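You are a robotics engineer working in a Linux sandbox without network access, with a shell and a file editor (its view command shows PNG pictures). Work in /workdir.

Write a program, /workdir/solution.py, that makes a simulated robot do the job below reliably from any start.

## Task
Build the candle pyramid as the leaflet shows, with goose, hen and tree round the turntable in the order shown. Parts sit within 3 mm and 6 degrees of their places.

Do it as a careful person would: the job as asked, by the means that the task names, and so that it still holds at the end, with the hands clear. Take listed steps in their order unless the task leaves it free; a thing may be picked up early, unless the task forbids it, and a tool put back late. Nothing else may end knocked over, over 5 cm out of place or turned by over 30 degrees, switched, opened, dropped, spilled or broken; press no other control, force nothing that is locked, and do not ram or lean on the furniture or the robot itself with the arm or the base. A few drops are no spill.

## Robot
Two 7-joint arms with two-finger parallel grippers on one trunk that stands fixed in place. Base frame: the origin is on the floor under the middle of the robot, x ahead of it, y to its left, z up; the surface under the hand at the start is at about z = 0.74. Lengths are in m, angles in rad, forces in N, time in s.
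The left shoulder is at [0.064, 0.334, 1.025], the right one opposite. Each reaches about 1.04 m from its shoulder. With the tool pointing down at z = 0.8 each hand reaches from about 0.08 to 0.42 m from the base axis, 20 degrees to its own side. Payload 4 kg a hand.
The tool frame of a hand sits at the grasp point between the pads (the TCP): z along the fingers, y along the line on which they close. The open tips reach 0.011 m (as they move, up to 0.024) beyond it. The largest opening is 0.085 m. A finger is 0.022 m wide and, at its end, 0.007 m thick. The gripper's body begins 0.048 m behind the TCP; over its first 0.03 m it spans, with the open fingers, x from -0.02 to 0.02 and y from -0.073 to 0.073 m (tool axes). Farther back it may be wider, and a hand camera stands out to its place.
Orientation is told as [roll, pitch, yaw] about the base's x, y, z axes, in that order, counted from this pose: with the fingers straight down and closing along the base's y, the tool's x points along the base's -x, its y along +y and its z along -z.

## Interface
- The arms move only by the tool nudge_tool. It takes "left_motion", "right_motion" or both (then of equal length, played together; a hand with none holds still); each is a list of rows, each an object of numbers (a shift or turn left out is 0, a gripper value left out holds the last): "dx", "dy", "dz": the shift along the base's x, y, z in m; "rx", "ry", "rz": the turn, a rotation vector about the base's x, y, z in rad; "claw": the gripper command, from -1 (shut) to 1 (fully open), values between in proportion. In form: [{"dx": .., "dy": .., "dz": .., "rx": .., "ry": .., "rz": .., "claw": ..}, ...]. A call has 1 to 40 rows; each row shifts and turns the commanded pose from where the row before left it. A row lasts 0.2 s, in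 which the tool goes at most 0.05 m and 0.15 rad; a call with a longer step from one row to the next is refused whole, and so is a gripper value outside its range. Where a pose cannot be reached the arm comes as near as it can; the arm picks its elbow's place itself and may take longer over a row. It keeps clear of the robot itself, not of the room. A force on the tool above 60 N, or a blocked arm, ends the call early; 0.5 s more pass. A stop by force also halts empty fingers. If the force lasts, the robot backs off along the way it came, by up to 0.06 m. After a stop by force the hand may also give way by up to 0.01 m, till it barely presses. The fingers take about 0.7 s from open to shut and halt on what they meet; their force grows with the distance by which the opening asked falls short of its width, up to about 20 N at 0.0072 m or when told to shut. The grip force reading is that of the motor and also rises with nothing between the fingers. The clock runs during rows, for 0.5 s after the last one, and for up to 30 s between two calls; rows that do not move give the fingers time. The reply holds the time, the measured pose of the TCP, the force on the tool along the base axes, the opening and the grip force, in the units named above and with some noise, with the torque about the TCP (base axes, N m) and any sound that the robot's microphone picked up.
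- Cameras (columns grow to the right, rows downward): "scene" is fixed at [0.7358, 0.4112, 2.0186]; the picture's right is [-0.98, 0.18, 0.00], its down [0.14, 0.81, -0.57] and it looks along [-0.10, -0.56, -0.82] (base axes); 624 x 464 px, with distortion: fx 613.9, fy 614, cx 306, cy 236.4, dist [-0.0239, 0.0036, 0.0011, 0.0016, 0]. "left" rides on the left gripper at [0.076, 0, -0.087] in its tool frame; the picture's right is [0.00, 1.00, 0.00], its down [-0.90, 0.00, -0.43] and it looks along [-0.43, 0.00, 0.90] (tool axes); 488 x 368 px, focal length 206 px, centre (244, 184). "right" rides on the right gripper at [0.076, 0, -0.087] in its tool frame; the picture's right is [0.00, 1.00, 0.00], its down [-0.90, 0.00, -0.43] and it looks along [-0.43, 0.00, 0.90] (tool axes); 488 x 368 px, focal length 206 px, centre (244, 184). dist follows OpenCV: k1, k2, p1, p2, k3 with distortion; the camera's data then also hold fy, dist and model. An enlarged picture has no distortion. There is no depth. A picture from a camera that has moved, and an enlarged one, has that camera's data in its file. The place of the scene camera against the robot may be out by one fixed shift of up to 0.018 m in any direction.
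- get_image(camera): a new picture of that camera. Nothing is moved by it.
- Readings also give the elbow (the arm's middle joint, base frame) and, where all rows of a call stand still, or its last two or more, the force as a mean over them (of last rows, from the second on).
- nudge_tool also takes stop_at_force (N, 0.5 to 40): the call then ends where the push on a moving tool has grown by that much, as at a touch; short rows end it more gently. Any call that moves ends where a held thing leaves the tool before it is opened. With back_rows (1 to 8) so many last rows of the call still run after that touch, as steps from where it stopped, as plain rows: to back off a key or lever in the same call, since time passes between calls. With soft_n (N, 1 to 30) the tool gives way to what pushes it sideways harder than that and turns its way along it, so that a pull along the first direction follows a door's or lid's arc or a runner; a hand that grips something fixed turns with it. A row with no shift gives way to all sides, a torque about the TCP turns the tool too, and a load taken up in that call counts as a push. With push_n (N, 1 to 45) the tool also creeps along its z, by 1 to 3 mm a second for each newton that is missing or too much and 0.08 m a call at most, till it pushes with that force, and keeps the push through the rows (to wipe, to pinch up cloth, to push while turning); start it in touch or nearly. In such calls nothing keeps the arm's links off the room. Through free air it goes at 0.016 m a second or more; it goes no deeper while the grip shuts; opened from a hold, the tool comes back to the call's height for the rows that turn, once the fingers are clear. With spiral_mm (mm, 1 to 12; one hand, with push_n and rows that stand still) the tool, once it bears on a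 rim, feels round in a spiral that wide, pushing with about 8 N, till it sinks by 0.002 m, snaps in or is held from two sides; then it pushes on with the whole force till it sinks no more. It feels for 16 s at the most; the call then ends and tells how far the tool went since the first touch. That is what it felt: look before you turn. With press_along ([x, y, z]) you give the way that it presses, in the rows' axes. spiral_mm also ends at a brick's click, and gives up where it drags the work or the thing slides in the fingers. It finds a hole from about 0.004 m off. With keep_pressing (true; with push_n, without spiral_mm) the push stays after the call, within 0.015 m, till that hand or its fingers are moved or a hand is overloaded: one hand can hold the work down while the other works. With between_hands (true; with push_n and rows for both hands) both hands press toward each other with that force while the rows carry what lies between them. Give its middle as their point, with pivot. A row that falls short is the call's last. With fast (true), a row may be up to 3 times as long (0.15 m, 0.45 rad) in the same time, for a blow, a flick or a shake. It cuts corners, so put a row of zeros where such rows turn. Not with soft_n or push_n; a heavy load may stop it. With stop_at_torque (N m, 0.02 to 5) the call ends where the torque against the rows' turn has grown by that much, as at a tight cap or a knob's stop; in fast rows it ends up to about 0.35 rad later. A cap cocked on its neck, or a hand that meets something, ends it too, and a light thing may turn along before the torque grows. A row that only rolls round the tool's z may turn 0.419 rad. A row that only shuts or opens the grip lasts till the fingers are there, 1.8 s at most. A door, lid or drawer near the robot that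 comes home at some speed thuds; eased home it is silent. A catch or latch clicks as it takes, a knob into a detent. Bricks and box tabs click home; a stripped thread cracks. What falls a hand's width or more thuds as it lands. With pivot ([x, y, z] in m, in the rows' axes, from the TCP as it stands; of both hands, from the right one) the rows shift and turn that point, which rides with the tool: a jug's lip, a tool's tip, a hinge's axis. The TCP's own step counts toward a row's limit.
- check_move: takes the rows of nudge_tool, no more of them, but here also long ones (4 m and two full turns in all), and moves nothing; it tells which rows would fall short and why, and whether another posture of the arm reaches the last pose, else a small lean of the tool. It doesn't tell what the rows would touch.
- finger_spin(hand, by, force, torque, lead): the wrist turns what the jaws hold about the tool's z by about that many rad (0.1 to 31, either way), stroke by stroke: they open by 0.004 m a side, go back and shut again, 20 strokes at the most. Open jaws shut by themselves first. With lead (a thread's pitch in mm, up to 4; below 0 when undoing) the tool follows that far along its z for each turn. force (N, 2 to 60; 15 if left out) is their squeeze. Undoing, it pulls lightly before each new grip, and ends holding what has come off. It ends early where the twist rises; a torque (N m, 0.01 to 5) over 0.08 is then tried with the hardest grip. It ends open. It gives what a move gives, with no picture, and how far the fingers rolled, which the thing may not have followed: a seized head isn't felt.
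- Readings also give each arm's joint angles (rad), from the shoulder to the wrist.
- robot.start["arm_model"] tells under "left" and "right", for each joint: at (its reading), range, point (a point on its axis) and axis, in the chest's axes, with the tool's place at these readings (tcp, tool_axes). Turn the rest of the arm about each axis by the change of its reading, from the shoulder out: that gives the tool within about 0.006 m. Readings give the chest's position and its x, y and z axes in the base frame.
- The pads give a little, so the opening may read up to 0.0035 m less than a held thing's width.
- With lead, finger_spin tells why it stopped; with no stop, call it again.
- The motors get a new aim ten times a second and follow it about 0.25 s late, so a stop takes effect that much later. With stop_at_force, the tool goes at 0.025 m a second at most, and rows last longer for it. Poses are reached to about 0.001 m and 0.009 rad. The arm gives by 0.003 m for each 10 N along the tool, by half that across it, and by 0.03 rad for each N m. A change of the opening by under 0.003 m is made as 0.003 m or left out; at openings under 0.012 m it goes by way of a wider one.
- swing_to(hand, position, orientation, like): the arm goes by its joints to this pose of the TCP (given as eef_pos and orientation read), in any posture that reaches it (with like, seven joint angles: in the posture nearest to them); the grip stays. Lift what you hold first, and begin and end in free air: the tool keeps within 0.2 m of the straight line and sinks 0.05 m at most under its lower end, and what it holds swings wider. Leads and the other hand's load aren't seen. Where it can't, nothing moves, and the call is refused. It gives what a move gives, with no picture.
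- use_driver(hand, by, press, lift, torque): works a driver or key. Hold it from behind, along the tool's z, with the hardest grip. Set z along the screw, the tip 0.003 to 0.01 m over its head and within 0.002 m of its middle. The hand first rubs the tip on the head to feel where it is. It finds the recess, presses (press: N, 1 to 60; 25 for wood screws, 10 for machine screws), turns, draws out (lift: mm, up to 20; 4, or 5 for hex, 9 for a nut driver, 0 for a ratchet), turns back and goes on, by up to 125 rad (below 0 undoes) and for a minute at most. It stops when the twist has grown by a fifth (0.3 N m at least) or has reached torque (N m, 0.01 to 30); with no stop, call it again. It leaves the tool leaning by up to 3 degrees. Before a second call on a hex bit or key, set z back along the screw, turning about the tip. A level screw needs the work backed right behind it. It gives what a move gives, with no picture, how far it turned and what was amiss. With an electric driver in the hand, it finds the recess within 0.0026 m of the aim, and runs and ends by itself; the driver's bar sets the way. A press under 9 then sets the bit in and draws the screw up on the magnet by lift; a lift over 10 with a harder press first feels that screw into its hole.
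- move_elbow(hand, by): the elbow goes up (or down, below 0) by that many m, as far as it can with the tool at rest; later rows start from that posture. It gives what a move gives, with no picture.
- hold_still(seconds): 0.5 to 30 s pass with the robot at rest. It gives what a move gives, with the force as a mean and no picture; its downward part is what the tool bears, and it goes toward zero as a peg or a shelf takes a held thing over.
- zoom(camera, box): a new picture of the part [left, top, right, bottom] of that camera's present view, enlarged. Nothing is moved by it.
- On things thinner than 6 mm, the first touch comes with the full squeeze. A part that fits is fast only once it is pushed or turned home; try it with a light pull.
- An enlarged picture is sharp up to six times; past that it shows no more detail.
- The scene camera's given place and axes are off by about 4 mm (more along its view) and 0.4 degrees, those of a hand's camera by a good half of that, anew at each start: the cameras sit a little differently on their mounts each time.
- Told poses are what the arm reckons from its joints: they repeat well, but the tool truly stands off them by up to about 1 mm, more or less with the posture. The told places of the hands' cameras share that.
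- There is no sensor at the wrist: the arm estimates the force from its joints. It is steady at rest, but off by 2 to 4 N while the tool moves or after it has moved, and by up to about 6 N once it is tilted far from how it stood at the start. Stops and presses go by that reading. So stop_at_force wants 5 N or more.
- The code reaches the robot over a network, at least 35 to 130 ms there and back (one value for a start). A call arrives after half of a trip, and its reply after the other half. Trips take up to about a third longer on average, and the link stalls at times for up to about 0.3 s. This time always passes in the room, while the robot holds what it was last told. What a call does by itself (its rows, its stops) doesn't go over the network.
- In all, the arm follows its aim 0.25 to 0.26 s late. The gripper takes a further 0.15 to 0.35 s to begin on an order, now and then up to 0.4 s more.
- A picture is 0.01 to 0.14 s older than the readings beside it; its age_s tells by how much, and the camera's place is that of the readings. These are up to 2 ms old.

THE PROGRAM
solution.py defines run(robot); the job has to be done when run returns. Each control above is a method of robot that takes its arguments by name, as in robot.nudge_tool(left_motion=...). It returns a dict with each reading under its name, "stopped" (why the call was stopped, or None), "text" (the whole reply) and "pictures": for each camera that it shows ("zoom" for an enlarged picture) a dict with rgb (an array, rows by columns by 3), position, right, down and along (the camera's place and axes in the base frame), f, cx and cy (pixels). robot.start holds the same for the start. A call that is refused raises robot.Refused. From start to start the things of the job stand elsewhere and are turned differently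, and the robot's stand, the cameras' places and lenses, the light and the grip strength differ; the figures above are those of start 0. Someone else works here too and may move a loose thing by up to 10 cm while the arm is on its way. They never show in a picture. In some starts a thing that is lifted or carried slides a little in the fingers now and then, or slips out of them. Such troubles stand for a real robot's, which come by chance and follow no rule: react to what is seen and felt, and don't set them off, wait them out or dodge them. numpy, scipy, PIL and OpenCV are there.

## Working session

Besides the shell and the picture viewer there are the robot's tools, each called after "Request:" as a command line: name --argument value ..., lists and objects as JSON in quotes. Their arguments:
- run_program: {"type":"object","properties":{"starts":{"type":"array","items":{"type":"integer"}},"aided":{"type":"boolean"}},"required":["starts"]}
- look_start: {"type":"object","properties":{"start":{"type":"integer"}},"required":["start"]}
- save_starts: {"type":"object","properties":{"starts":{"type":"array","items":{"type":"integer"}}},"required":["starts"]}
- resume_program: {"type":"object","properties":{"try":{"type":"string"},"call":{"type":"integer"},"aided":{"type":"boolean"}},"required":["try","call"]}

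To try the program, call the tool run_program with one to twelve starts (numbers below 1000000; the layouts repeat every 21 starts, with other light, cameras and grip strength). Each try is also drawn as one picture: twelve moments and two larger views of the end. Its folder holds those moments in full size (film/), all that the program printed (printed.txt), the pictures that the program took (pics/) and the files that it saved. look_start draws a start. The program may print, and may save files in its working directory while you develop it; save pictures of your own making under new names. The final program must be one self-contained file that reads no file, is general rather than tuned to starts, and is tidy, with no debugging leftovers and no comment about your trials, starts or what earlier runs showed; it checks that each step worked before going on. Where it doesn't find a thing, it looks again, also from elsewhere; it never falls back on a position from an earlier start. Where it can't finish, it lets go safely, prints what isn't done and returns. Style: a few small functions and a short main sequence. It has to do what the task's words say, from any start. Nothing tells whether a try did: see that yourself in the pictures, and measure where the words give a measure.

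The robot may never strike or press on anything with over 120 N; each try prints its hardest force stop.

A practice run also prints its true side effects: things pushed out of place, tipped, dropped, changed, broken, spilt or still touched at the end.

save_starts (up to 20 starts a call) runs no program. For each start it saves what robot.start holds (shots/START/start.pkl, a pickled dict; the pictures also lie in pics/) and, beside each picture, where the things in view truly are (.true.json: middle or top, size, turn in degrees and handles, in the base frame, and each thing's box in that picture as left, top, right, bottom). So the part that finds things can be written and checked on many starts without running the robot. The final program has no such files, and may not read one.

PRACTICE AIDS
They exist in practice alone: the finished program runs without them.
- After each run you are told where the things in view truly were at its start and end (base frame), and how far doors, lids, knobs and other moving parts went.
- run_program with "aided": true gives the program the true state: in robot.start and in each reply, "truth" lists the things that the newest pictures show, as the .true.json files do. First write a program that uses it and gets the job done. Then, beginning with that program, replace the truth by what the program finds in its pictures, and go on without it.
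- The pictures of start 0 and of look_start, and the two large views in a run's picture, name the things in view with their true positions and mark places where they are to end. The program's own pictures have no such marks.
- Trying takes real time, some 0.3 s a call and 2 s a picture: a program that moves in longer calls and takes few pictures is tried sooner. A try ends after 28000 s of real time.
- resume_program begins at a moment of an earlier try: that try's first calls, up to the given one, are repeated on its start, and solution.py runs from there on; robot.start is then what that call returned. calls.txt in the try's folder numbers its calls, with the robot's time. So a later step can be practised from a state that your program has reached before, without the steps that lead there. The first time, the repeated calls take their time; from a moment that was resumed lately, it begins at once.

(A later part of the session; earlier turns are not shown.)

```bash
cd /workdir; cat src/i_*.py src/j_*.py
```

```text
# ---------------------------------------------------------------- ways to hold the parts

def holds(point, width, tilts, cost=0.0, bites=(10,), across=Y, up=Z):
    """Grasps at a point of a part: they close along across and come from up, tilted about across.

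    The bite is how far the finger tips reach past the point. Rows are tool pose, width and cost.
    """
    rows = []
    for tilt, side, bite in itertools.product(tilts, (1, -1), bites):
        y, z = side * unit(across), -pose(turn=unit(across) * tilt * DEG)[:3, :3] @ unit(up)
        tool = pose(np.multiply(point, MM) - z * (finger_tip(width * MM) - bite * MM),
                    axes=np.array([np.cross(y, z), y, z]).T)
        rows.append((tool, width * MM, cost + 0.06 * max(0, 7 - bite)))
    return rows


def nips(point, width, tilts, cost=0.0, depth=8, across=Y, up=Z):
    """Like holds, for a flat piece with this point on its top: the pads' lowest corner goes so deep down its sides."""
    rows, up = [], unit(up)
    pad = grid(np.linspace(-11, 11, 23) * MM, [0], finger_tip(width * MM) - np.arange(30) * MM)
    for tool, *rest in holds(point, width, tilts, cost, (7,), across, up):
        offsets = apply(tool, pad) - np.multiply(point, MM)
        top = (offsets @ up).min() + depth * MM
        patch = offsets[offsets @ up < top].mean(0)
        rows.append((pose((patch @ up - top) * up - patch) @ tool, *rest))
    return rows


def rolled(degrees):
    """Closing line and way in of a grasp that is rolled about the part's x."""
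    R = pose(turn=X * degrees * DEG)[:3, :3]
    return dict(across=R @ Y, up=R @ Z)


def tilts(low, high):
    return range(low, high + 1, 15)


def bird_holds(width, height):
    rows = holds((0, 0, 3), 22, tilts(90, 180), 1.5, (4,), X, Z) + holds((0, 0, 3), 22, tilts(-180, -90), 1.5, (4,), X, Z)
    for roll in (0, 12, -12, 22, -22, 32, -32, 45, -45, 65, -65, 90, -90):
        girth = 2 * np.hypot(width * np.cos(roll * DEG), height * np.sin(roll * DEG))
        for x in (-1, -7):
            rows += holds((x, 0, 21), girth, tilts(-60, 60), 0.008 * abs(roll) - 0.03 * x, (6,), **rolled(roll))
    return rows


def vane_holds():
    rows = nips((14, 0, 0), 10.2, tilts(-45, 0), 1, up=-Z)
    rows += nips((14, 0, 10.5), 10.2, tilts(-60, 60), 0, 7.8) + nips((19, 0, 10.5), 10.2, tilts(-60, 60), 0.1, 7)
    for roll, x in itertools.product((90, -90), (17.5, 20)):
        rows += nips((x, -5.1 * np.sign(roll), 5.25), 10.5, tilts(-60, 60), 0.6, **rolled(roll))
    for point, up in (((0, -4.6, -13.5), (0, -0.9, 0.44)), ((0, -3.9, -13.5), -Y), ((0, 3.9, -13.5), Y)):
        rows += nips(point, 7.8, tilts(-60, 60), 0.8, 6.5, X, up)
    rows += holds((0, 0, -14), 7.8, tilts(90, 270), 1, (6,))
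    for x, cost in ((55, 1.4), (88, 1.8)):
        rows += holds((x, 0, 5), 2.5, range(0, 360, 20), cost, (8,), **rolled(BLADE_ROLL + 90))
    return rows


def awkward_vane_holds():
    """Shallow, far-out and cornerwise grasps, good enough to fetch a vane from where no other will do."""
    rows = []
    for roll, askew in itertools.product(range(0, 360, 90), (0, 32, 45, 58)):
        way, width = rolled(roll + askew), 8.35 * (np.cos(askew * DEG) + np.sin(askew * DEG)) + 2
        for x, depth in ((17, width / 2 + 3.5), (12, width / 2 + 3.5)) if askew else ((1, 7), (7, 5.5), (14, 5), (21, 5.5)):
            rows += nips(way["up"] * width / 2 + (x, 0, 5.25), width, tilts(-60, 60), 2 + bool(askew), depth, **way)
    for angle, side, z in itertools.product(range(0, 360, 15), (-7, 7), (-10, -14)):
        aside = pose(turn=X * angle * DEG)[:3, 1]
        rows += holds(z * Z + side * aside, 7.8, [angle], 2.5, (3.5,), X)
    return rows


def yoke_holds():
    rows = []
    for y, cost in ((34, 0), (44, 0.2)):
        rows += nips((0, y, 12), 18, tilts(-75, 75), cost, 9, X) + nips((0, y, 0), 18, tilts(-75, 75), cost, 9, X, -Z)
    for across in polar(1, range(-75, 76, 15)):
        rows += nips((0, SOCKET_CIRCLE, 12), 29.8, tilts(-60, 60), 1, 9, across)
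    return rows


def grasp_rows(kind):
    """A kind's grasps, and how many times a turn about its z repeats them."""
    if kind == "turntable":
        return sum((holds((0, 0, z), 8, tilts(0, 135), c) for z, c in ((70, 0), (105, 0.1), (148, 0.3))), []), 24
    if kind == "column":
        return (holds((0, 0, 64), 15.4, tilts(45, 135)) + holds((0, 0, 114.7), 19, tilts(0, 120), 0.3)
                + holds((0, 0, 14.5), 19, tilts(60, 180), 1)), 24
    if kind == "candle":
        return sum((holds((0, 0, z), 14, tilts(0, 180), c) for z, c in ((14, 0.5), (42, 0), (61, 0.1))), []), 24
    if kind == "yoke":
        return yoke_holds(), 3
    if kind == "hub":
        knob = holds((0, 0, 42), 15.8, tilts(0, 105), 0, (6, 11)) + nips((0, 0, 47.5), 15.8, tilts(0, 75), 1, 6.3)
        return knob + holds((0, 0, 17), 62, tilts(0, 180), 0.6, (7,)), 24
    if kind == "tree":
        crown = [holds((0, 0, 37), 26.8, tilts(0, 105), 0.008 * abs(r), (7,), **rolled(r)) for r in (0, 25, -25)]
        return sum(crown, []) + holds((0, 0, 3), 22, tilts(90, 180), 1.5, (4,)), 24
    if kind == "vane":
        return vane_holds(), 1
    return bird_holds(*{"goose": (8.4, 8.2), "hen": (8.4, 8.7)}[kind]), 1


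@functools.cache
def grasps_of(kind, awkward=False):
    """Tool poses in the part's frame, widths and costs of the grasps that suit it, and their symmetry."""
    rows, repeats = grasp_rows(kind)
    rows += awkward_vane_holds() if awkward and kind == "vane" else []
    skin = SHAPES[kind].skin[:, :3]
    space = Space(-1, [skin])

    def suits(tool, width, _):
        local, tip = apply(inv(tool), skin), finger_tip(width)
        between = (abs(local - (tip - 0.019) * Z) < [0.011, width / 2 + GRIP_PLAY, 0.019]).all(1)
        points, radii = hand_points(whole_mm(width + GRIP_PLAY))
        return (between.any() and abs(local[between, 1]).max() < width / 2 + (1.7 if kind == "goose" else 0.7) * MM
                and space.clearance(apply(backed(tool), points), radii).min() > GRIP_ROOM)

    tools, widths, costs = map(np.array, zip(*[row for row in rows if suits(*row)]))
    return tools, widths, costs, yawed(np.arange(repeats) * 2 * np.pi / repeats)


def backed(tool, shares=(0, 0.15, 0.35, 0.65, 1)):
    return tool @ pose(np.outer(shares, -STAND_OFF * Z))


class Access:
    """What it costs an arm to get at tool poses (a row of them for each grasp) and to lift from there.

    The costs start out hopeful; settle checks the best pose of one row in full.
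    """

    def __init__(self, arm, space, tools, widths, lift, costs=0.0):
        self.arm, self.space, self.tools, self.widths, self.lift = arm, space, tools, widths, lift
        self.cost, self.posture = np.full(tools.shape[:2], np.inf), {}
        free = norm(tools[..., :3, 3] - arm.lengths[2] * tools[..., :3, 2] - arm.shoulder) < arm.lengths[:2].sum()
        free[free] = space.clearance(apply(tools[free], WRIST_BALLS[:, :3]), WRIST_BALLS[:, 3], 0.004) > 0.003
        for k in np.nonzero(free.any(1))[0]:
            points, radii = (v[::23] for v in hand_points(whole_mm(widths[k] + GRIP_PLAY)))
            free[k, free[k]] = space.clearance(apply(tools[k, free[k]], points), radii, 0.003) > GRIP_ROOM
        if free.any():
            self.cost[free] = self.postures(tools[free])[1].min(1)
        self.cost += costs

    def postures(self, tools):
        q, cost = self.arm.postures(tools)
        return q, cost + 0.12 * abs(q - self.arm.q).max(-1)

    def settle(self, k):
        """Check the best pose of row k; returns whether that had been done before."""
        m = self.cost[k].argmin()
        if (k, m) in self.posture:
            return True
        tool, (points, radii) = self.tools[k, m], hand_points(whole_mm(self.widths[k] + GRIP_PLAY))
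        way = np.vstack([backed(tool), pose(np.outer((0.15, 0.4, 0.7, 1), self.lift)) @ tool])
        hand = apply(way, points)
        room = 0 if self.space.between_fingers(tool, self.widths[k]) else self.space.clearance(hand, radii, 0.01).min()
        (q,), (cost,) = self.postures(tool[None])
        for j in np.argsort(cost)[:3] if room > GRIP_ROOM else ():
            postures, ok = self.arm.follow(q[j], way[[0, 4, 8]])
            if np.isfinite(cost[j]) and ok.all() and self.space.clearance(*self.arm.balls(postures)[:2]).min() > 0.006:
                self.cost[k, m] += cost[j] - cost.min() + 60 * (0.01 - room) + np.maximum(0.3 - postures[:, 3], 0).sum()
                self.posture[k, m] = postures
                return False
        self.cost[k, m] = np.inf
        return False

    def cheapest(self):
        """The row with the cheapest pose that holds up when checked in full, or None."""
        while np.isfinite(self.cost).any():
            if self.settle(k := self.cost.min(1).argmin()):
                return k
        return None

    def best(self, k):
        """Index, tool pose and postures (at the part, backed off, lifted) of row k's best pose."""
        m = self.cost[k].argmin()
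        return m, self.tools[k, m], self.posture[k, m]


class Choice:
    """The cheapest of several Accesses, grasp by grasp."""

    def __init__(self, options):
        self.options, self.cost = options, np.stack([option.cost.min(1) for option in options], 1)

    def settle(self, k):
        option = self.options[n := self.cost[k].argmin()]
        done, self.cost[k, n] = option.settle(k), option.cost[k].min()
        return done

    def best(self, k):
        return (n := self.cost[k].argmin()), *self.options[n].best(k)


class Holding:
    """Stands in for an Access where the part is in the hand already, by the last of the grasps."""

    def __init__(self, count):
        self.cost = np.where(np.arange(count) == count - 1, 0, np.inf)[:, None]

    def settle(self, _):
        return True


class Exchange:
    """What it costs to pass a part from each grasp to each other one, checked in full as it is asked for."""

    def __init__(self, tools, widths, turns):
        self.tools, self.widths, self.turns, self.checked = tools, widths, turns, {}
        self.takers = turns @ tools[:, None]
        balls = np.vstack([WRIST_BALLS[[0, 2, 4]], [[0, 0, -0.07, 0.03], [0, 0, -0.02, 0.02], [0, 0, 0.012, 0.011]]])
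        places = apply(self.takers, balls[:, :3])
        self.cost = np.empty((len(tools),) + self.takers.shape[:2])
        for k, tool in enumerate(tools):
            room = (norm(places[:, :, None] - apply(tool, balls[:, :3])[:, None]) - balls[:, 3] - balls[:, 3:]).min((2, 3))
            facing = self.takers[..., :3, 2] @ tool[:3, 2]
            self.cost[k] = np.where((room > 0) & (facing < 0.4), 0.4 * (1 + facing) + 25 * np.maximum(0.03 - room, 0), np.inf)

    def settle(self, k, j):
        m = self.cost[k, j].argmin()
        if (k, j, m) in self.checked:
            return True
        (giver, pad), (taker, radii) = (hand_points(whole_mm(self.widths[i] + GRIP_PLAY)) for i in (k, j))
        wrist = (WRIST_BALLS[:, None, :3] + WRIST_BALLS[:, 3, None, None] * BALL[:100]).reshape(-1, 3)
        space = Space(-1, [apply(backed(self.tools[k], (0, 0.4, 1)), np.vstack([giver, wrist])).reshape(-1, 3)])
        way = backed(self.takers[j, m], (0, 0.4, 1))
        room = min(space.clearance(apply(way, taker), radii).min(),
                   space.clearance(apply(way, WRIST_BALLS[:, :3]), WRIST_BALLS[:, 3]).min())
        self.cost[k, j, m] += 30 * (0.03 - room) if room > HANDS_ROOM else np.inf
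        self.checked[k, j, m] = True
        return False


def cheapest_chain(first, last, costs, exchange, passes):
    """The grasps, one after the other, that take a part from first to last with so many passes; and their cost."""
    for _ in range(2500):
        totals, steps = [first.cost.min(1) + costs], exchange.cost.min(2) + costs if passes else None
        for _ in range(passes):
            totals.append((totals[-1][:, None] + steps).min(0))
        end = totals[-1] + last.cost.min(1)
        chain = [end.argmin()]
        if np.isinf(end[chain[0]]):
            break
        for total in totals[-2::-1]:
            chain.insert(0, (total + steps[:, chain[0]]).argmin())
        if first.settle(chain[0]) and last.settle(chain[-1]) and all(map(exchange.settle, chain, chain[1:]) if passes else ()):
            return end.min(), chain
    return np.inf, None


# ---------------------------------------------------------------- moving and looking

class Trouble(Exception):
    """A step did not go as planned."""


class Rig:
    """The robot, and the things known to be round it."""

    def __init__(self, robot):
        self.robot, self.table, self.things = robot, Table(), []
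        self.headroom, self.leads = 0.0, []
        self.arms = [Arm(robot.start, side) for side in ("left", "right")]
        self.scene = Camera("scene", 12 * MM, 0.5 * DEG)
        self.lenses = {name: dict(picture) for name, picture in robot.start["pictures"].items()}

    def call(self, control, **arguments):
        try:
            reply = getattr(self.robot, control)(**arguments)
        except self.robot.Refused as refusal:
            raise Trouble(f"{control} was refused: {refusal}") from None
        for arm in self.arms:
            if f"{arm.side}_eef_pos" in reply:
                arm.read(reply)
        for arm in self.arms:
            if (thing := arm.held) and (arm.opening < SHUT or "left the tool" in (reply.get("stopped") or "")):
                arm.aim = arm.T
                arm.read(self.robot.nudge_tool(**{f"{arm.side}_motion": [{"claw": -1}]}))
                if arm.opening < SHUT:
                    arm.held = None
                    if not self.other(arm).held:
                        self.forget(thing)
                        raise Trouble(f"the {thing.kind} slipped out of the {arm.side} hand")
        return reply

    def forget(self, thing):
        """Give up the belief in a thing's pose, and in what stood on it; its place is where to look first."""
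        for rider in self.riders(thing):
            self.forget(rider)
        self.things.remove(thing)
        self.leads.append(np.r_[thing.T[:2, 3], self.table.height + 0.02])

    def riders(self, anchor):
        return [thing for thing in self.things if thing.seat and thing.seat.anchor is anchor]

    def place(self, thing, T):
        """Believe a thing to be at T, with all that stands on it."""
        for rider in self.riders(thing):
            self.place(rider, T @ inv(thing.T) @ rider.T)
        thing.T = T
        for arm in self.arms:
            if arm.held is thing:
                arm.grip = inv(arm.T) @ T

    def other(self, arm):
        return self.arms[arm is self.arms[0]]

    def clouds(self, without=()):
        return [apply(t.T, t.shape.skin[:, :3]) for t in self.things if t not in without]

    def body(self, arm):
        """The arm as it is now, among everything else as it is now."""
        space = Space(self.table.height + self.headroom, self.clouds([arm.held]) + [self.other(arm).cloud()])
        if arm.held:
            return Body(arm, space, load=apply(arm.grip, arm.held.shape.skin[:, :3]), table=self.table)
        return Body(arm, space)

    def swing(self, arm, path):
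        """Go through these postures, in swings short enough to keep the tool near a straight line."""
        for q in path:
            tools = arm.forward(np.linspace(arm.q, q, 21))[0]
            way, T = tools[:, :3, 3], tools[-1]
            straight = norm(way - np.linspace(way[0], way[-1], 21)).max() < 0.15
            if straight and way[:, 2].min() > way[[0, -1], 2].min() - 0.03 and self.swung(arm, q, T):
                continue
            if abs(q - arm.q).max() > 0.25:
                self.swing(arm, np.linspace(arm.q, q, 3)[1:])
            elif stopped := self.slide(arm, T, pace=0.02):
                raise Trouble(f"the {arm.side} arm was stopped on its way: {stopped}")

    def swung(self, arm, q, T):
        """One swing; False if the robot will not make it."""
        angles = Rotation.from_matrix(T[:3, :3] @ TOOL_DOWN).as_euler("xyz")
        try:
            reply = self.call("swing_to", hand=arm.side, position=T[:3, 3].tolist(), orientation=angles.tolist(),
                              like=q.tolist())
        except Trouble as trouble:
            self.note("refused", str(trouble)[:60])
            return False
        arm.aim = arm.T if reply["stopped"] else T
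        if reply["stopped"]:
            raise Trouble(f"the {arm.side} arm was stopped on its way: {reply['stopped']}")
        return True

    def slide(self, arm, *goals, opening=None, pace=0.03, **options):
        """Move the tool through these poses in straight lines; returns why it was stopped, if it was."""
        rows, poses = [], (arm.aim,) + goals
        for start, goal in zip(poses, goals):
            step = gap(start, goal)
            count = int(max(norm(step[:3]) / pace, norm(step[3:]) / (4 * pace))) + 1
            rows += [dict(zip(("dx", "dy", "dz", "rx", "ry", "rz"), (step / count).tolist())) for _ in range(count)]
        if opening is not None:
            rows = rows or [{}]
            rows[0]["claw"] = float(np.clip(2 * opening / FULL_OPENING - 1, -1, 1))
        for first in range(0, len(rows), 40):
            stopped = self.call("nudge_tool", **{f"{arm.side}_motion": rows[first:first + 40]}, **options)["stopped"]
            if stopped:
                break
        arm.aim = arm.T if stopped or norm(gap(arm.T, poses[-1])[:3]) > 5 * MM else poses[-1]
        return stopped

    def frame(self, arm):
        """The whole view that a hand's camera (or, with no arm, the scene's) has now, without its picture."""
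        camera = arm.camera if arm else self.scene
        view = View(self.lenses[camera.name], camera)
        view.told = arm.T @ HAND_CAMERA if arm else view.told
        return view

    def snap(self, arm, points=None):
        """A picture from a hand's camera or the scene's, enlarged to frame these points."""
        whole = self.frame(arm)
        low, high = np.zeros(2), whole.size.astype(float)
        if points is not None:
            pixels = np.clip(whole.project(points)[0], 0, whole.size)
            half = whole.size / 2 * np.clip((np.ptp(pixels, axis=0) / whole.size).max(), 1 / 6, 1)
            middle = np.clip((pixels.min(0) + pixels.max(0)) / 2, half, whole.size - half)
            low, high = middle - half, middle + half
        reply = self.call("zoom", camera=whole.camera.name, box=np.r_[low, high].round(1).tolist())
        return View(reply["pictures"]["zoom"], whole.camera, body_of(self.arms), points is not None)

    def pictures(self, thing, points, arms):
        """Pictures of these points by the scene's camera and those arms' that have some of a thing in sight."""
        marks, views = apply(thing.T, probes_of(thing.kind)[0][0][:40]), []
        for arm in (*arms, None):
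            whole, others = self.frame(arm), [t for t in self.things if t is not thing]
            seen = whole.shows(whole.project(marks)[0]) & in_sight(whole.T[:3, 3], marks, others, body_of(self.arms))
            views += [self.snap(arm, points)] if seen.mean() > 0.15 else []
        return views

    def evidence(self, views):
        return Evidence(views, self.things, self.table)

    def note(self, *_):
        pass

    def in_the_way(self, arm, cloud):
        return Body(arm, Space(-1, [cloud])).room(arm.q[None], ARMS_ROOM + MM)[0] < ARMS_ROOM

    def go(self, arm, goal, onward=(), meeting=False):
        """Swing an arm to a posture; unless they are meeting, the other arm makes way for that and the onward ones."""
        other, taken = self.other(arm), np.vstack([arm.cloud(q) for q in (goal, *onward)])
        path = None if not meeting and self.in_the_way(other, taken) else self.body(arm).path(arm.q, goal)
        if not path and not meeting:
            self.park(other, taken)
            path = self.body(arm).path(arm.q, goal)
        if not path:
            raise Trouble(f"no way was found for the {arm.side} arm")
        self.swing(arm, path)

    def travel(self, arm, tools, costs=0.0, taken=None):
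        """Take the tool to the best of these poses that is clear of the taken space; False if it can get to none."""
        body = self.body(arm)
        q, cost = arm.postures(tools)
        cost = cost + np.reshape(costs, (-1, 1)) + 0.4 * abs(q - arm.q).max(-1)
        order = np.argsort(cost, axis=None)[:min(2400, np.isfinite(cost).sum())]
        kept = Body(arm, Space(-1, [self.other(arm).cloud() if taken is None else taken]))
        tries = 0
        for batch in np.array_split(order, len(order) // 24 + 1) if len(order) else ():
            goals, ok = arm.follow(q.reshape(-1, 7)[batch], tools[batch // q.shape[1]])
            ok &= (body.room(goals) > TRAVEL_ROOM) & (kept.room(goals, ARMS_ROOM + MM) > ARMS_ROOM)
            if ok.any():
                if path := body.path(arm.q, goals[ok][0]):
                    self.swing(arm, path)
                    return True
                if (tries := tries + 1) > 3:
                    break
        return False

    def park(self, arm, taken=None):
        """Take an arm to where it hides little from the scene's camera: back and up, or with a load over the table."""
        places = arm.shoulder + polar(0.36, np.sign(arm.shoulder[1]) * np.arange(-20, 81, 20), 0.03)
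        if arm.held:
            places = self.table.cells(arm.shoulder, 0.9, 0.1, [0.2])
            places = places[self.table.margin(places) > 0.1]
        turns = pose(turn=np.outer((0, -0.6), Y))[:, None] @ yawed(np.arange(0, 360, 30) * DEG)
        tools = pose(places[:, None, None], axes=turns[..., :3, :3] @ TOOL_DOWN).reshape(-1, 4, 4)
        eye, along = (np.array(self.lenses["scene"][key]) for key in ("position", "along"))
        ways = unit((self.things[0].T[:3, 3] - eye) if self.things else along)
        aside = np.arccos(unit(tools[:, :3, 3] - 0.15 * tools[:, :3, 2] - eye) @ ways)
        self.travel(arm, tools, 8 * np.maximum(0.55 - aside, 0), taken)

    def meeting(self, giver, tool, width):
        """Postures in which the giver holds its part out and the other hand stands off a grasp of it."""
        taker, rng = self.other(giver), CHANCE
        ground = np.array([t.T[:3, 3] for t in self.things if t is not giver.held and t.kind != "leaflet"])
        places = (rng.dirichlet([1, 1, 1], 4000)[..., None] * rng.choice(ground, (4000, 3))).sum(1)
        places[:, 2] = self.table.height + rng.uniform(0.1, 0.36, len(places))
        parts = pose(places, axes=Rotation.random(len(places), rng).as_matrix())
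        tools = [parts @ inv(giver.grip), parts @ tool]
        options = [arm.postures(T) for arm, T in zip((giver, taker), tools)]
        costs = [cost + 0.2 * abs(q - arm.q).max(-1) for arm, (q, cost) in zip((giver, taker), options)]
        total = costs[0].min(1) + costs[1].min(1) + 4 * (places[:, 2] - self.table.height)
        total += 20 * np.maximum(0.14 - self.table.margin(places), 0)
        space = Space(self.table.height, self.clouds([giver.held]))
        load = apply(giver.grip, giver.held.shape.skin[:, :3])
        bodies = Body(giver, space, load=load), Body(taker, space, width + GRIP_PLAY)
        for i in np.argsort(total)[:min(300, np.isfinite(total).sum())]:
            found = [arm.follow(q[i, cost[i].argmin()], backed(T[i], (0, 1)))
                     for arm, (q, _), cost, T in zip((giver, taker), options, costs, tools)]
            if all(ok.all() and body.room(q).min() > TRAVEL_ROOM for body, (q, ok) in zip(bodies, found)):
                (a, radii), (b, _) = (arm.balls(q[:1])[:2] for arm, (q, _) in zip((giver, taker), found))
                if (norm(a[0, :18, None] - b[0]) - radii[:18, None] - radii).min() > 0.03:
                    return found[0][0][0], found[1][0]
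        raise Trouble(f"no place was found to pass the {giver.held.kind} from hand to hand")


def viewpoints(target, distance, ways, raised=15):
    """Tool poses whose camera sees the target from these directions, a little above the picture's middle."""
    ways = unit(np.atleast_2d(ways))
    across = unit(np.cross(Z, ways) + 1e-6 * Y)
    eyes = pose(target + distance * ways, axes=np.stack([across, np.cross(across, ways), -ways], -1))
    rolls = yawed(np.arange(0, 360, 30) * DEG) @ pose(turn=-raised * DEG * X) @ inv(HAND_CAMERA)
    return (eyes[:, None] @ rolls).reshape(-1, 4, 4)


def bearing(azimuth, elevation):
    return polar(np.cos(np.multiply(elevation, DEG)), azimuth, np.sin(np.multiply(elevation, DEG)))
```

```bash
cd /workdir; cat src/k_*.py
```

```text
# ---------------------------------------------------------------- seats

FIGURES = ("goose", "hen", "tree")
STEPS = ("turntable",) + FIGURES + ("column", "yoke", "candle", "hub", "vane")
ROTORS = {"turntable": 3, "hub": 6}     # how many times a full turn of each repeats its looks

# How far a part goes into (or over) what takes it, and how many turns about its z are as good.
FITS = {"turntable": (14, 24), "goose": (4, 1), "hen": (4, 1), "tree": (4, 24), "column": (12, 24), "yoke": (47, 3),
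        "candle": (16, 24), "hub": (16, 24), "vane": (19, 1)}


class Seat:
    """A place for a part of some kind on another thing."""

    def __init__(self, kind, anchor, at, yaw=0):
        self.kind, self.anchor, self.local = kind, anchor, pose(np.multiply(at, MM), Z * yaw * DEG)
        self.depth, self.repeats = FITS[kind][0] * MM, FITS[kind][1]

    def poses(self):
        return self.anchor.T @ self.local @ yawed(np.arange(self.repeats) * 2 * np.pi / self.repeats)

    def nearest(self, T, height=0.0):
        """The pose at this height over the seat that is turned most like T."""
        R = (inv(self.anchor.T @ self.local) @ T)[:3, :3]
        yaw, step = np.arctan2(R[1, 0] - R[0, 1], R[0, 0] + R[1, 1]), 2 * np.pi / self.repeats
        return self.anchor.T @ self.local @ pose(height * Z, Z * (yaw if self.repeats > 6 else step * round(yaw / step)))

    def error(self, T):
        """Shift and turn of a part at T from the seat, in the seat's axes."""
        return gap(np.eye(4), inv(self.nearest(T)) @ T)

    def takes(self, thing):
        return within(self.error(thing.T), 2.8, 6)


def within(step, mm, degrees):
    return norm(step[:3]) < mm * MM and norm(step[3:]) < degrees * DEG


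def all_of(rig, kind):
    return [thing for thing in rig.things if thing.kind == kind]


def free_seats(rig, kind):
    """The seats that the next part of this kind may take."""
    anchors = all_of(rig, "hub" if kind == "vane" else "turntable" if kind in FIGURES + ("hub",) else "base")
    if kind in FIGURES:
        rings = THIRDS
        for other in rig.things:
            if other.seat and other.kind in FIGURES:
                ahead = 120 * (FIGURES.index(kind) - FIGURES.index(other.kind))
                rings = [np.arctan2(*other.seat.local[1::-1, 3]) / DEG + ahead]
        places = [(polar(RING_CIRCLE, a, 22), a + 90) for a in rings]
    else:
        places = {"turntable": [(31 * Z, 0)], "yoke": [(148.5 * Z, 0)], "hub": [(148.3 * Z, 0)],
                  "column": [(polar(SOCKET_CIRCLE, a, 31.8), 0) for a in THIRDS],
                  "candle": [(polar(CUP_CIRCLE, a + 180, 32), 0) for a in THIRDS],
                  "vane": [(polar(HOLE_CIRCLE, a, 28.1), a) for a in SIXTHS]}[kind]
    taken = [thing.seat.local[:3, 3] for thing in all_of(rig, kind) if thing.seat]
    return [Seat(kind, anchor, at, yaw) for anchor in anchors for at, yaw in places
            if (anchor.seat or anchor.kind == "base") and all(norm(at * MM - other) > MM for other in taken)]


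def pyramid(rig):
    """The parts as they will stand when all is built."""
    built = types.SimpleNamespace(things=rig.things[:1])
    for kind in STEPS:
        while seats := free_seats(built, kind):
            built.things.append(Thing(kind, seats[0].poses()[0], seats[0]))
            if kind in FIGURES:
                break
    return built.things[1:]


# ---------------------------------------------------------------- measuring

LOOSE = np.repeat([3 * MM, 4 * DEG], 3)
STEADY = np.array([2 * MM, 2 * MM, 1 * MM, 0.2 * DEG, 0.2 * DEG, 1 * DEG])
PIVOTED = np.array([2 * MM, 2 * MM, 1 * MM, 2 * DEG, 2 * DEG, 10 * DEG])


def outline(thing, grow=1.25):
    middle = thing.shape.middle
    return apply(thing.T, middle + grow * (thing.shape.corners - middle))


def locate(rig, thing, views):
    """Fit a thing afresh, from farther off too in case it has shifted; returns whether the pictures show it."""
    others, best = [t for t in rig.things if t is not thing], None
    for size in (0, 1, 2.5, 4):
        trial = Thing(thing.kind, thing.T)
        if size:
            shake(trial, views, others, size * LOOSE)
        fit([trial], views, [LOOSE], others)
        trial.score = trial.match - 0.02 * size - 0.02 * bool(size)
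        best = trial if not best or trial.score > best.score else best
        if best.match > 0.8 - 0.15 * size:
            break
    rig.note("locate", best, views, size, gap(thing.T, best.T))
    thing.match = best.match
    if best.match > DOUBT:
        rig.place(thing, best.T)
    return best.match > DOUBT


def follow_spin(rig, rotor, views):
    """Find how far the turntable or the hub has spun, by the rims of its holes and what stands in them."""
    riders, step = [t for t in rig.riders(rotor) if t.kind not in ROTORS], 2 * np.pi / ROTORS[rotor.kind]
    edges = [rotor.shape.rims[:, :6]]
    for rider in riders:
        T, sharp = inv(rotor.T) @ rider.T, rider.shape.edges[rider.shape.edges[:, 12] > 0][::8]
        edges.append(np.c_[apply(T, sharp[:, :3]), sharp[:, 3:6] @ T[:3, :3].T])
    angles = np.linspace(-step / 2, step / 2, 81)
    votes = sum(edge_votes(view, rotor.T @ yawed(angles), np.vstack(edges), 1.6) for view in views)
    if views and votes.max() > 1.15 * votes[abs(angles) < 3.5 * DEG].max():
        rig.note("spun", rotor, angles[votes.argmax()] / DEG, votes.max() / votes[abs(angles) < 3.5 * DEG].max())
        rig.place(rotor, rotor.T @ yawed(angles[votes.argmax()]))
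    start, shares = rotor.T, []
    for k in range(ROTORS[rotor.kind] if riders else 1):
        rig.place(rotor, start @ yawed(k * step))
        shares.append(np.mean([match(rider, views, rig.things, MM)[0] for rider in riders] or [1]) - 0.08 * bool(k))
        if shares[0] > SURE:
            break
    rig.note("riders", rotor, shares)
    rig.place(rotor, start @ yawed(np.argmax(shares) * step))


def measure(rig, thing, seat):
    """Fit a part and its anchor in the same pictures; returns the part's error from its seat."""
    anchor, points = seat.anchor, np.vstack([outline(thing), seat.nearest(thing.T)[:3, 3] + 0.05 * BALL])
    views = rig.pictures(thing, points, rig.arms)
    if anchor.kind in ROTORS and thing.kind not in ROTORS:
        follow_spin(rig, anchor, views)
    if not locate(rig, thing, views):
        thing.failures += 1
        raise Trouble(f"the {thing.kind} is not seen where it should be")
    trials = [Thing(t.kind, t.T) for t in (thing, anchor)]
    others = [t for t in rig.things if t not in (thing, anchor)]
    fit(trials, views, [LOOSE, PIVOTED if anchor.kind in ROTORS else STEADY], others, 2.5 * MM)
    rig.note("measure", *trials, views, gap(anchor.T, trials[1].T))
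    if match(trials[1], views, others + trials)[1] > 1 - DOUBT:
        raise Trouble(f"the {anchor.kind} is not seen where it should be")
    for t, trial in zip((thing, anchor), trials):
        rig.place(t, trial.T)
    rig.note("error", thing, seat.error(thing.T))
    return seat.error(thing.T)


def near_seat(thing, seat):
    """Points and normals on a part and its anchor round the joint between them."""
    joint = seat.nearest(thing.T, seat.depth / 2)[:3, 3]
    rows = []
    for t in (thing, seat.anchor):
        skin = np.c_[apply(t.T, t.shape.skin[:, :3]), t.shape.skin[:, 3:6] @ t.T[:3, :3].T]
        skin = skin[norm(skin[:, :3] - joint) < max(0.035, 0.6 * thing.shape.radius)]
        rows.append(skin[::len(skin) // 60 + 1])
    return np.hsplit(np.vstack(rows), 2)


def watch(rig, worker, postures, seat):
    """Bring the other arm's camera to where it will see a part over its seat, from another side than the worker's."""
    arm, tool = rig.other(worker), worker.forward(postures[:1])[0][0]
    part = Thing(worker.held.kind, pose(seat.depth * seat.anchor.T[:3, 2]) @ tool @ worker.grip)
    points, normals = near_seat(part, seat)
    middle, things = points.mean(0), [part] + [t for t in rig.things if t is not worker.held]
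    sight, body = unit((tool @ HAND_CAMERA)[:3, 3] - middle), body_of([worker], postures[0])
    taken = np.vstack([worker.cloud(q) for q in postures])

    def cost(eye):
        way = unit(eye - middle)
        seen = in_sight(eye, points[normals @ way > 0.1], things, body).mean()
        return 4 * (1 - seen) + 3 * (way @ sight) ** 2 + 3 * norm(eye - middle) + way[2] ** 2

    ways = bearing(*grid(range(0, 360, 20), (22, 38, 55)).T)
    eyes = [(distance, way) for distance in (0.27, 0.36, 0.48, 0.65, 0.85) for way in ways]
    tools = np.array([viewpoints(middle, *eye) for eye in eyes])
    costs = arm.postures(tools.reshape(-1, 4, 4))[1].min(1).reshape(len(eyes), -1)
    costs = np.array([cost(middle + distance * way) if np.isfinite(c).any() else np.inf
                      for (distance, way), c in zip(eyes, costs)])
    camera = arm.T @ HAND_CAMERA
    x, y, z = apply(inv(camera), middle[None])[0]
    framed = abs(x) < 0.8 * z and -0.65 * z < y < 0.15 * z
    if not framed or cost(camera[:3, 3]) > costs.min() + 1.2 or rig.in_the_way(arm, taken):
        rig.travel(arm, tools.reshape(-1, 4, 4), np.repeat(costs, tools.shape[1]), taken)


# ---------------------------------------------------------------- handling the parts

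def lift_of(thing):
    """How a part is first moved: out of a socket along its axis, else straight up."""
    return 0.035 * (thing.T[:3, 2] if thing.T[2, 2] > np.cos(6 * DEG) else Z)


def in_place(rig, thing, arms):
    """Look at a thing before it is gripped; False if it has shifted so far that the grasp needs planning anew."""
    before = thing.T
    if not locate(rig, thing, rig.pictures(thing, outline(thing, 1.5), arms)):
        thing.failures += 1
        if not any(arm.held for arm in rig.arms):
            rig.forget(thing)
        raise Trouble(f"the {thing.kind} is not where it was")
    return within(gap(before, thing.T), 4, 6)


def close_on(rig, arm, thing, width, tool):
    """From a stand-off, move in to a grasp (given in the part's frame) and shut the fingers on the right width."""
    goal = thing.T @ tool
    stopped = (rig.slide(arm, *backed(goal, (0.8, 0.45)))
               or rig.slide(arm, goal, pace=0.005, stop_at_force=10) or rig.slide(arm, opening=0))
    rig.note("closed", stopped, arm.opening, width, arm.force)
    arm.width = width
    if stopped or not -min(3.5 * MM, 0.6 * width) < arm.opening - width < 2.5 * MM:
        thing.failures += 1
        let_go(rig, arm)
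        raise Trouble(f"the {arm.side} hand did not get its hold on the {thing.kind}")
    arm.held, arm.grip = thing, inv(arm.T) @ thing.T


def let_go(rig, arm):
    arm.held = None
    rig.slide(arm, opening=max(arm.width + GRIP_PLAY, arm.opening + 4 * MM))
    rig.slide(arm, *backed(arm.aim, [0.3]), pace=0.01)
    rig.slide(arm, *backed(arm.aim, [0.7]))


def pick(rig, arm, thing, width, tool, postures):
    tool = inv(thing.T) @ tool
    rig.slide(arm, opening=width + GRIP_PLAY)
    rig.go(arm, postures[1], postures[::2])
    if in_place(rig, thing, [arm]):
        close_on(rig, arm, thing, width, tool)
        if rig.slide(arm, pose(lift_of(thing)) @ arm.aim, pace=0.005, stop_at_force=20):
            thing.failures += 1
            let_go(rig, arm)
            raise Trouble(f"the {thing.kind} would not come up")


def hand_over(rig, giver, width, tool):
    taker, thing = rig.other(giver), giver.held
    giving, taking = rig.meeting(giver, tool, width)
    rig.slide(taker, opening=width + GRIP_PLAY)
    rig.go(giver, giving)
    rig.go(taker, taking[1], meeting=True)
    if in_place(rig, thing, rig.arms):
        close_on(rig, taker, thing, width, tool)
        let_go(rig, giver)


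def insert(rig, arm, seat, planned):
    """Line a held part up by the pictures and lower it home; False if it sits too far askew for the planned pose."""
    thing = arm.held
    over = lambda height: seat.nearest(thing.T, height) @ inv(arm.grip)
    measure(rig, thing, seat)
    if not within(gap(planned, over(0)), 4, 6):
        return False
    for _ in range(4):
        for _ in range(3):
            rig.slide(arm, over(seat.depth + 3 * MM), pace=0.005, stop_at_force=8)
            measure(rig, thing, seat)
            rig.note("aim", seat.error(arm.aim @ arm.grip))
            if within(seat.error(arm.aim @ arm.grip) * [1, 1, 0, 1, 1, 1], 0.6, 1.5):
                break
        stopped = rig.slide(arm, over(seat.depth + 1.5 * MM), over(-0.5 * MM), pace=0.002, stop_at_force=6)
        rig.note("down", bool(stopped), seat.error(thing.T), arm.force)
        if not stopped or seat.error(thing.T)[2] < 1.2 * MM:
            return True
    thing.failures += 1
    raise Trouble(f"the {thing.kind} would not go in")


def put(rig, arm, seat, tool, postures):
    thing, home = arm.held, False
    watch(rig, arm, postures, seat)
    rig.go(arm, postures[2])
    watch(rig, arm, postures, seat)
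    try:
        home = insert(rig, arm, seat, tool)
    finally:
        if arm.held and not home:
            rig.slide(arm, pose((seat.depth + HOVER - seat.error(thing.T)[2]) * seat.anchor.T[:3, 2]) @ arm.aim, pace=0.01)
    if home:
        let_go(rig, arm)
        measure(rig, thing, seat)
        thing.seat, thing.failures = (seat, 0) if seat.takes(thing) else (None, thing.failures + 1)


def spin(rig, rotor, angle):
    """Take the turntable or the hub by its middle and turn it, by this angle or as much of it as an arm can."""
    tools, widths, costs, turns = grasps_of(rotor.kind)
    tools, riders = rotor.T @ turns @ tools[:, None], rig.riders(rotor)
    near = rig.clouds([t for t in rig.things if t in riders + [rotor] or norm(gap(rotor.T, t.T)[:2]) > 0.1])
    for part in np.unique(np.minimum(abs(angle), np.array([25, 45, 65, 100]) * DEG))[::-1]:
        arc = about(rotor.T, np.linspace(0, np.sign(angle) * part, int(part / (12 * DEG)) + 2))
        space = Space(rig.table.height, rig.clouds([rotor]) + [apply(inv(T), c) for T in arc[1:] for c in near])
        options = []
        for arm in [arm for arm in rig.arms if not arm.held]:
            ends = arm.postures((arc[-1] @ tools).reshape(-1, 4, 4))[1].min(1).reshape(tools.shape[:2])
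            access = Access(arm, space, tools, widths, 0.003 * Z, ends + costs[:, None])
            while (k := access.cheapest()) is not None:
                m, tool, postures = access.best(k)
                if (way := arm.sweep(postures[0], np.vstack([arc @ tool, backed(arc[-1] @ tool, [1])]))) is not None:
                    options.append((access.cost[k, m], arm, widths[k], inv(rotor.T) @ tool, postures[1], way))
                    break
                access.cost[k, m] = np.inf
        if options:
            return turn_rotor(rig, rotor, arc, *min(options, key=lambda option: option[0])[1:])
    raise Trouble(f"no way was found to spin the {rotor.kind}")


def turn_rotor(rig, rotor, arc, arm, width, tool, start, way):
    rig.slide(arm, opening=width + GRIP_PLAY)
    rig.go(arm, start, way)
    close_on(rig, arm, rotor, width, tool)
    before, held, arm.held = rotor.T, arm.aim, None
    rig.slide(arm, *(arc[1:] @ held), pace=0.012)
    rig.place(rotor, before @ yawed(gap(held, arm.aim)[5]))
    let_go(rig, arm)
    views = rig.pictures(rotor, rotor.T[:3, 3] + 0.12 * BALL, [arm])
    follow_spin(rig, rotor, views)
    rig.note("spin", rotor, views, gap(before, rotor.T))


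def set_down(rig, arm):
    """Lay what an arm holds on a free patch of the table, the way up in which it rests if the arm can."""
    thing, coming = arm.held, [apply(t.T, t.shape.skin[:, :3]) for t in pyramid(rig)]
    space = Space(rig.table.height, rig.clouds([thing]) + coming)
    cells = rig.table.cells(arm.shoulder, 0.9, 0.04, [0.02])
    room = np.minimum(space.tree.query(cells)[0], rig.table.margin(cells) - 0.04)
    cells = cells[np.argsort(-np.minimum(room, 0.03 + thing.shape.radius) + 0.01 * norm(cells - arm.shoulder))[:40]]
    ups = unit(np.vstack([RESTS[thing.kind], -arm.grip[2, :3], thing.T[2, :3]]))
    rests = pose(turn=unit(np.cross(ups, Z)) * np.arccos(ups[:, 2:])) @ pose(-thing.shape.middle)
    rests[:, 2, 3] -= apply(rests, thing.shape.hull)[..., 2].min(1) + 0.017
    tools = (pose(cells)[:, None, None] @ yawed(np.arange(0, 360, 30) * DEG)[:, None] @ rests) @ inv(arm.grip)
    costs = np.broadcast_to(2.0 * (np.arange(len(ups)) >= len(ups) - 2), tools.shape[:3]).ravel()
    access = Access(arm, space, tools.reshape(1, -1, 4, 4), [arm.width], 0.04 * Z, costs)
    if access.cheapest() is None:
        raise Trouble(f"no place was found to lay the {thing.kind} down")
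    _, tool, postures = access.best(0)
    rig.go(arm, postures[2], postures[:2])
    rig.slide(arm, pose(-3 * MM * Z) @ tool, pace=0.005, stop_at_force=6)
    thing.failures += 1
    let_go(rig, arm)


# ---------------------------------------------------------------- planning a part's way

def handicap(rig, thing):
    """What it counts against taking a part now that it has failed before or that others lie on it."""
    others = Space(-1, [np.zeros((1, 3))] + rig.clouds([t for t in rig.things if t is thing or t.kind not in FITS or t.seat]))
    lifted = apply(pose(np.outer((0.2, 0.5, 1), lift_of(thing))) @ thing.T, thing.shape.skin[:, :3])
    return 0.7 * thing.failures + 6 * (others.clearance(lifted, limit=0.003).min() < 1.5 * MM)


def fetch(rig, parts, clouds=None):
    """The action that picks one of these parts up in any way at all (among other things than now, if given), or None."""
    (tools, widths, costs, turns), options = grasps_of(parts[0].kind, True), []
    for part, arm in itertools.product(parts, rig.arms):
        noise = 0.5 * part.failures * CHANCE.random(len(costs))
        access = Access(arm, Space(rig.table.height, clouds or rig.clouds([part])), part.T @ turns @ tools[:, None], widths,
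                        lift_of(part), (costs + noise)[:, None] + handicap(rig, part))
        if (k := access.cheapest()) is not None:
            options.append((access.cost[k].min(), functools.partial(pick, rig, arm, part, widths[k], *access.best(k)[1:])))
    rig.note("plan", parts[0].kind, min([100 + o[0] for o in options], default=999), "any", None, widths[:1], 0)
    return min(options, key=lambda option: option[0], default=(0, None))[1]


def hemmed_in(rig):
    """The loose parts that no hand will get at once the pyramid has grown as far as their step."""
    found = []
    for part in [thing for thing in rig.things if thing.kind in STEPS[1:] and not thing.seat]:
        early = STEPS[:STEPS.index(part.kind) + (part.kind == "vane")]
        things = [t for t in rig.things if t.kind not in early and t.kind != part.kind]
        things += [t for t in pyramid(rig) if t.kind in early]
        grown = [apply(t.T, t.shape.skin[:, :3] + 3 * MM * bool(t.seat) * t.shape.skin[:, 3:6]) for t in things]
        found += [] if fetch(rig, [part], grown) else [part]
    return found


def plan(rig, kind):
    """The next action on the cheapest way of bringing a part of this kind to a free seat, or None."""
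    holder, seats = next((arm for arm in rig.arms if arm.held), None), free_seats(rig, kind)
    parts = [holder.held] if holder else [thing for thing in all_of(rig, kind) if not thing.seat]
    if not seats or not parts or parts[0].kind != kind:
        return None
    tools, widths, costs, turns = grasps_of(kind)
    failures = min(3, max(part.failures for part in parts))
    costs = costs + 0.5 * failures * CHANCE.random(len(costs))
    if holder:
        tools, widths, costs = np.vstack([tools, [inv(holder.grip)]]), np.r_[widths, holder.width], np.r_[costs, 0]
    anchor, places = seats[0].anchor, np.vstack([seat.poses() for seat in seats])
    carried = [part for part in parts if holder or norm(gap(anchor.T, part.T)[:2]) < 0.12]
    spins = np.r_[0, np.arange(-180, 180, 20) + 10 * CHANCE.random() + 5] * DEG
    spins = spins[:len(spins) if anchor.kind in ROTORS and kind != "hub" else 1]

    @functools.cache
    def space(*without, angle=0.0):
        riders = rig.riders(anchor)
        turned = [apply(about(anchor.T, angle) @ t.T, t.shape.skin[:, :3]) for t in riders]
        return Space(rig.table.height, rig.clouds(list(without) + riders) + turned)

    @functools.cache
    def first(arm):
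        if holder:
            return Holding(len(tools))
        return Choice([Access(arm, space(part), part.T @ turns @ tools[:, None], widths, lift_of(part), handicap(rig, part))
                       for part in parts])

    @functools.cache
    def last(arm, count):
        return Choice([Access(arm, space(*carried, angle=a), about(anchor.T, a) @ places @ tools[:, None], widths,
                              anchor.T[:3, 2] * (seats[0].depth + HOVER), bool(a) * (SPIN_COST + 0.25 * abs(a)))
                       for a in spins[:count]])

    exchange, best = functools.cache(lambda: Exchange(tools, widths, turns)), (np.inf,)
    for count in sorted({1, len(spins)}):
        for passes, arm in itertools.product(range(3 if failures else 2), [holder] if holder else rig.arms):
            end, extra = rig.other(arm) if passes % 2 else arm, passes * PASS_COST
            if best[0] > extra + (count > 1) * (np.inf if holder and np.isfinite(best[0]) else SPIN_COST):
                cost, chain = cheapest_chain(first(arm), last(end, count), costs, exchange() if passes else None, passes)
                best = min(best, (cost + extra, arm, last(end, count), chain), key=lambda b: b[0])
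    if np.isinf(best[0]):
        return functools.partial(set_down, rig, holder) if holder else fetch(rig, parts)
    cost, arm, ending, chain = best
    turn, index, *goal = ending.best(chain[-1])
    rig.note("plan", kind, cost, arm.side, chain, widths[chain], spins[turn] / DEG)
    if turn:
        return functools.partial(spin, rig, anchor, spins[turn])
    if not holder:
        n, _, *start = first(arm).best(chain[0])
        return functools.partial(pick, rig, arm, parts[n], widths[chain[0]], *start)
    if len(chain) > 1:
        taker = exchange().takers[chain[1], exchange().cost[chain[0], chain[1]].argmin()]
        return functools.partial(hand_over, rig, arm, widths[chain[1]], taker)
    return functools.partial(put, rig, arm, seats[index // seats[0].repeats], *goal)
```

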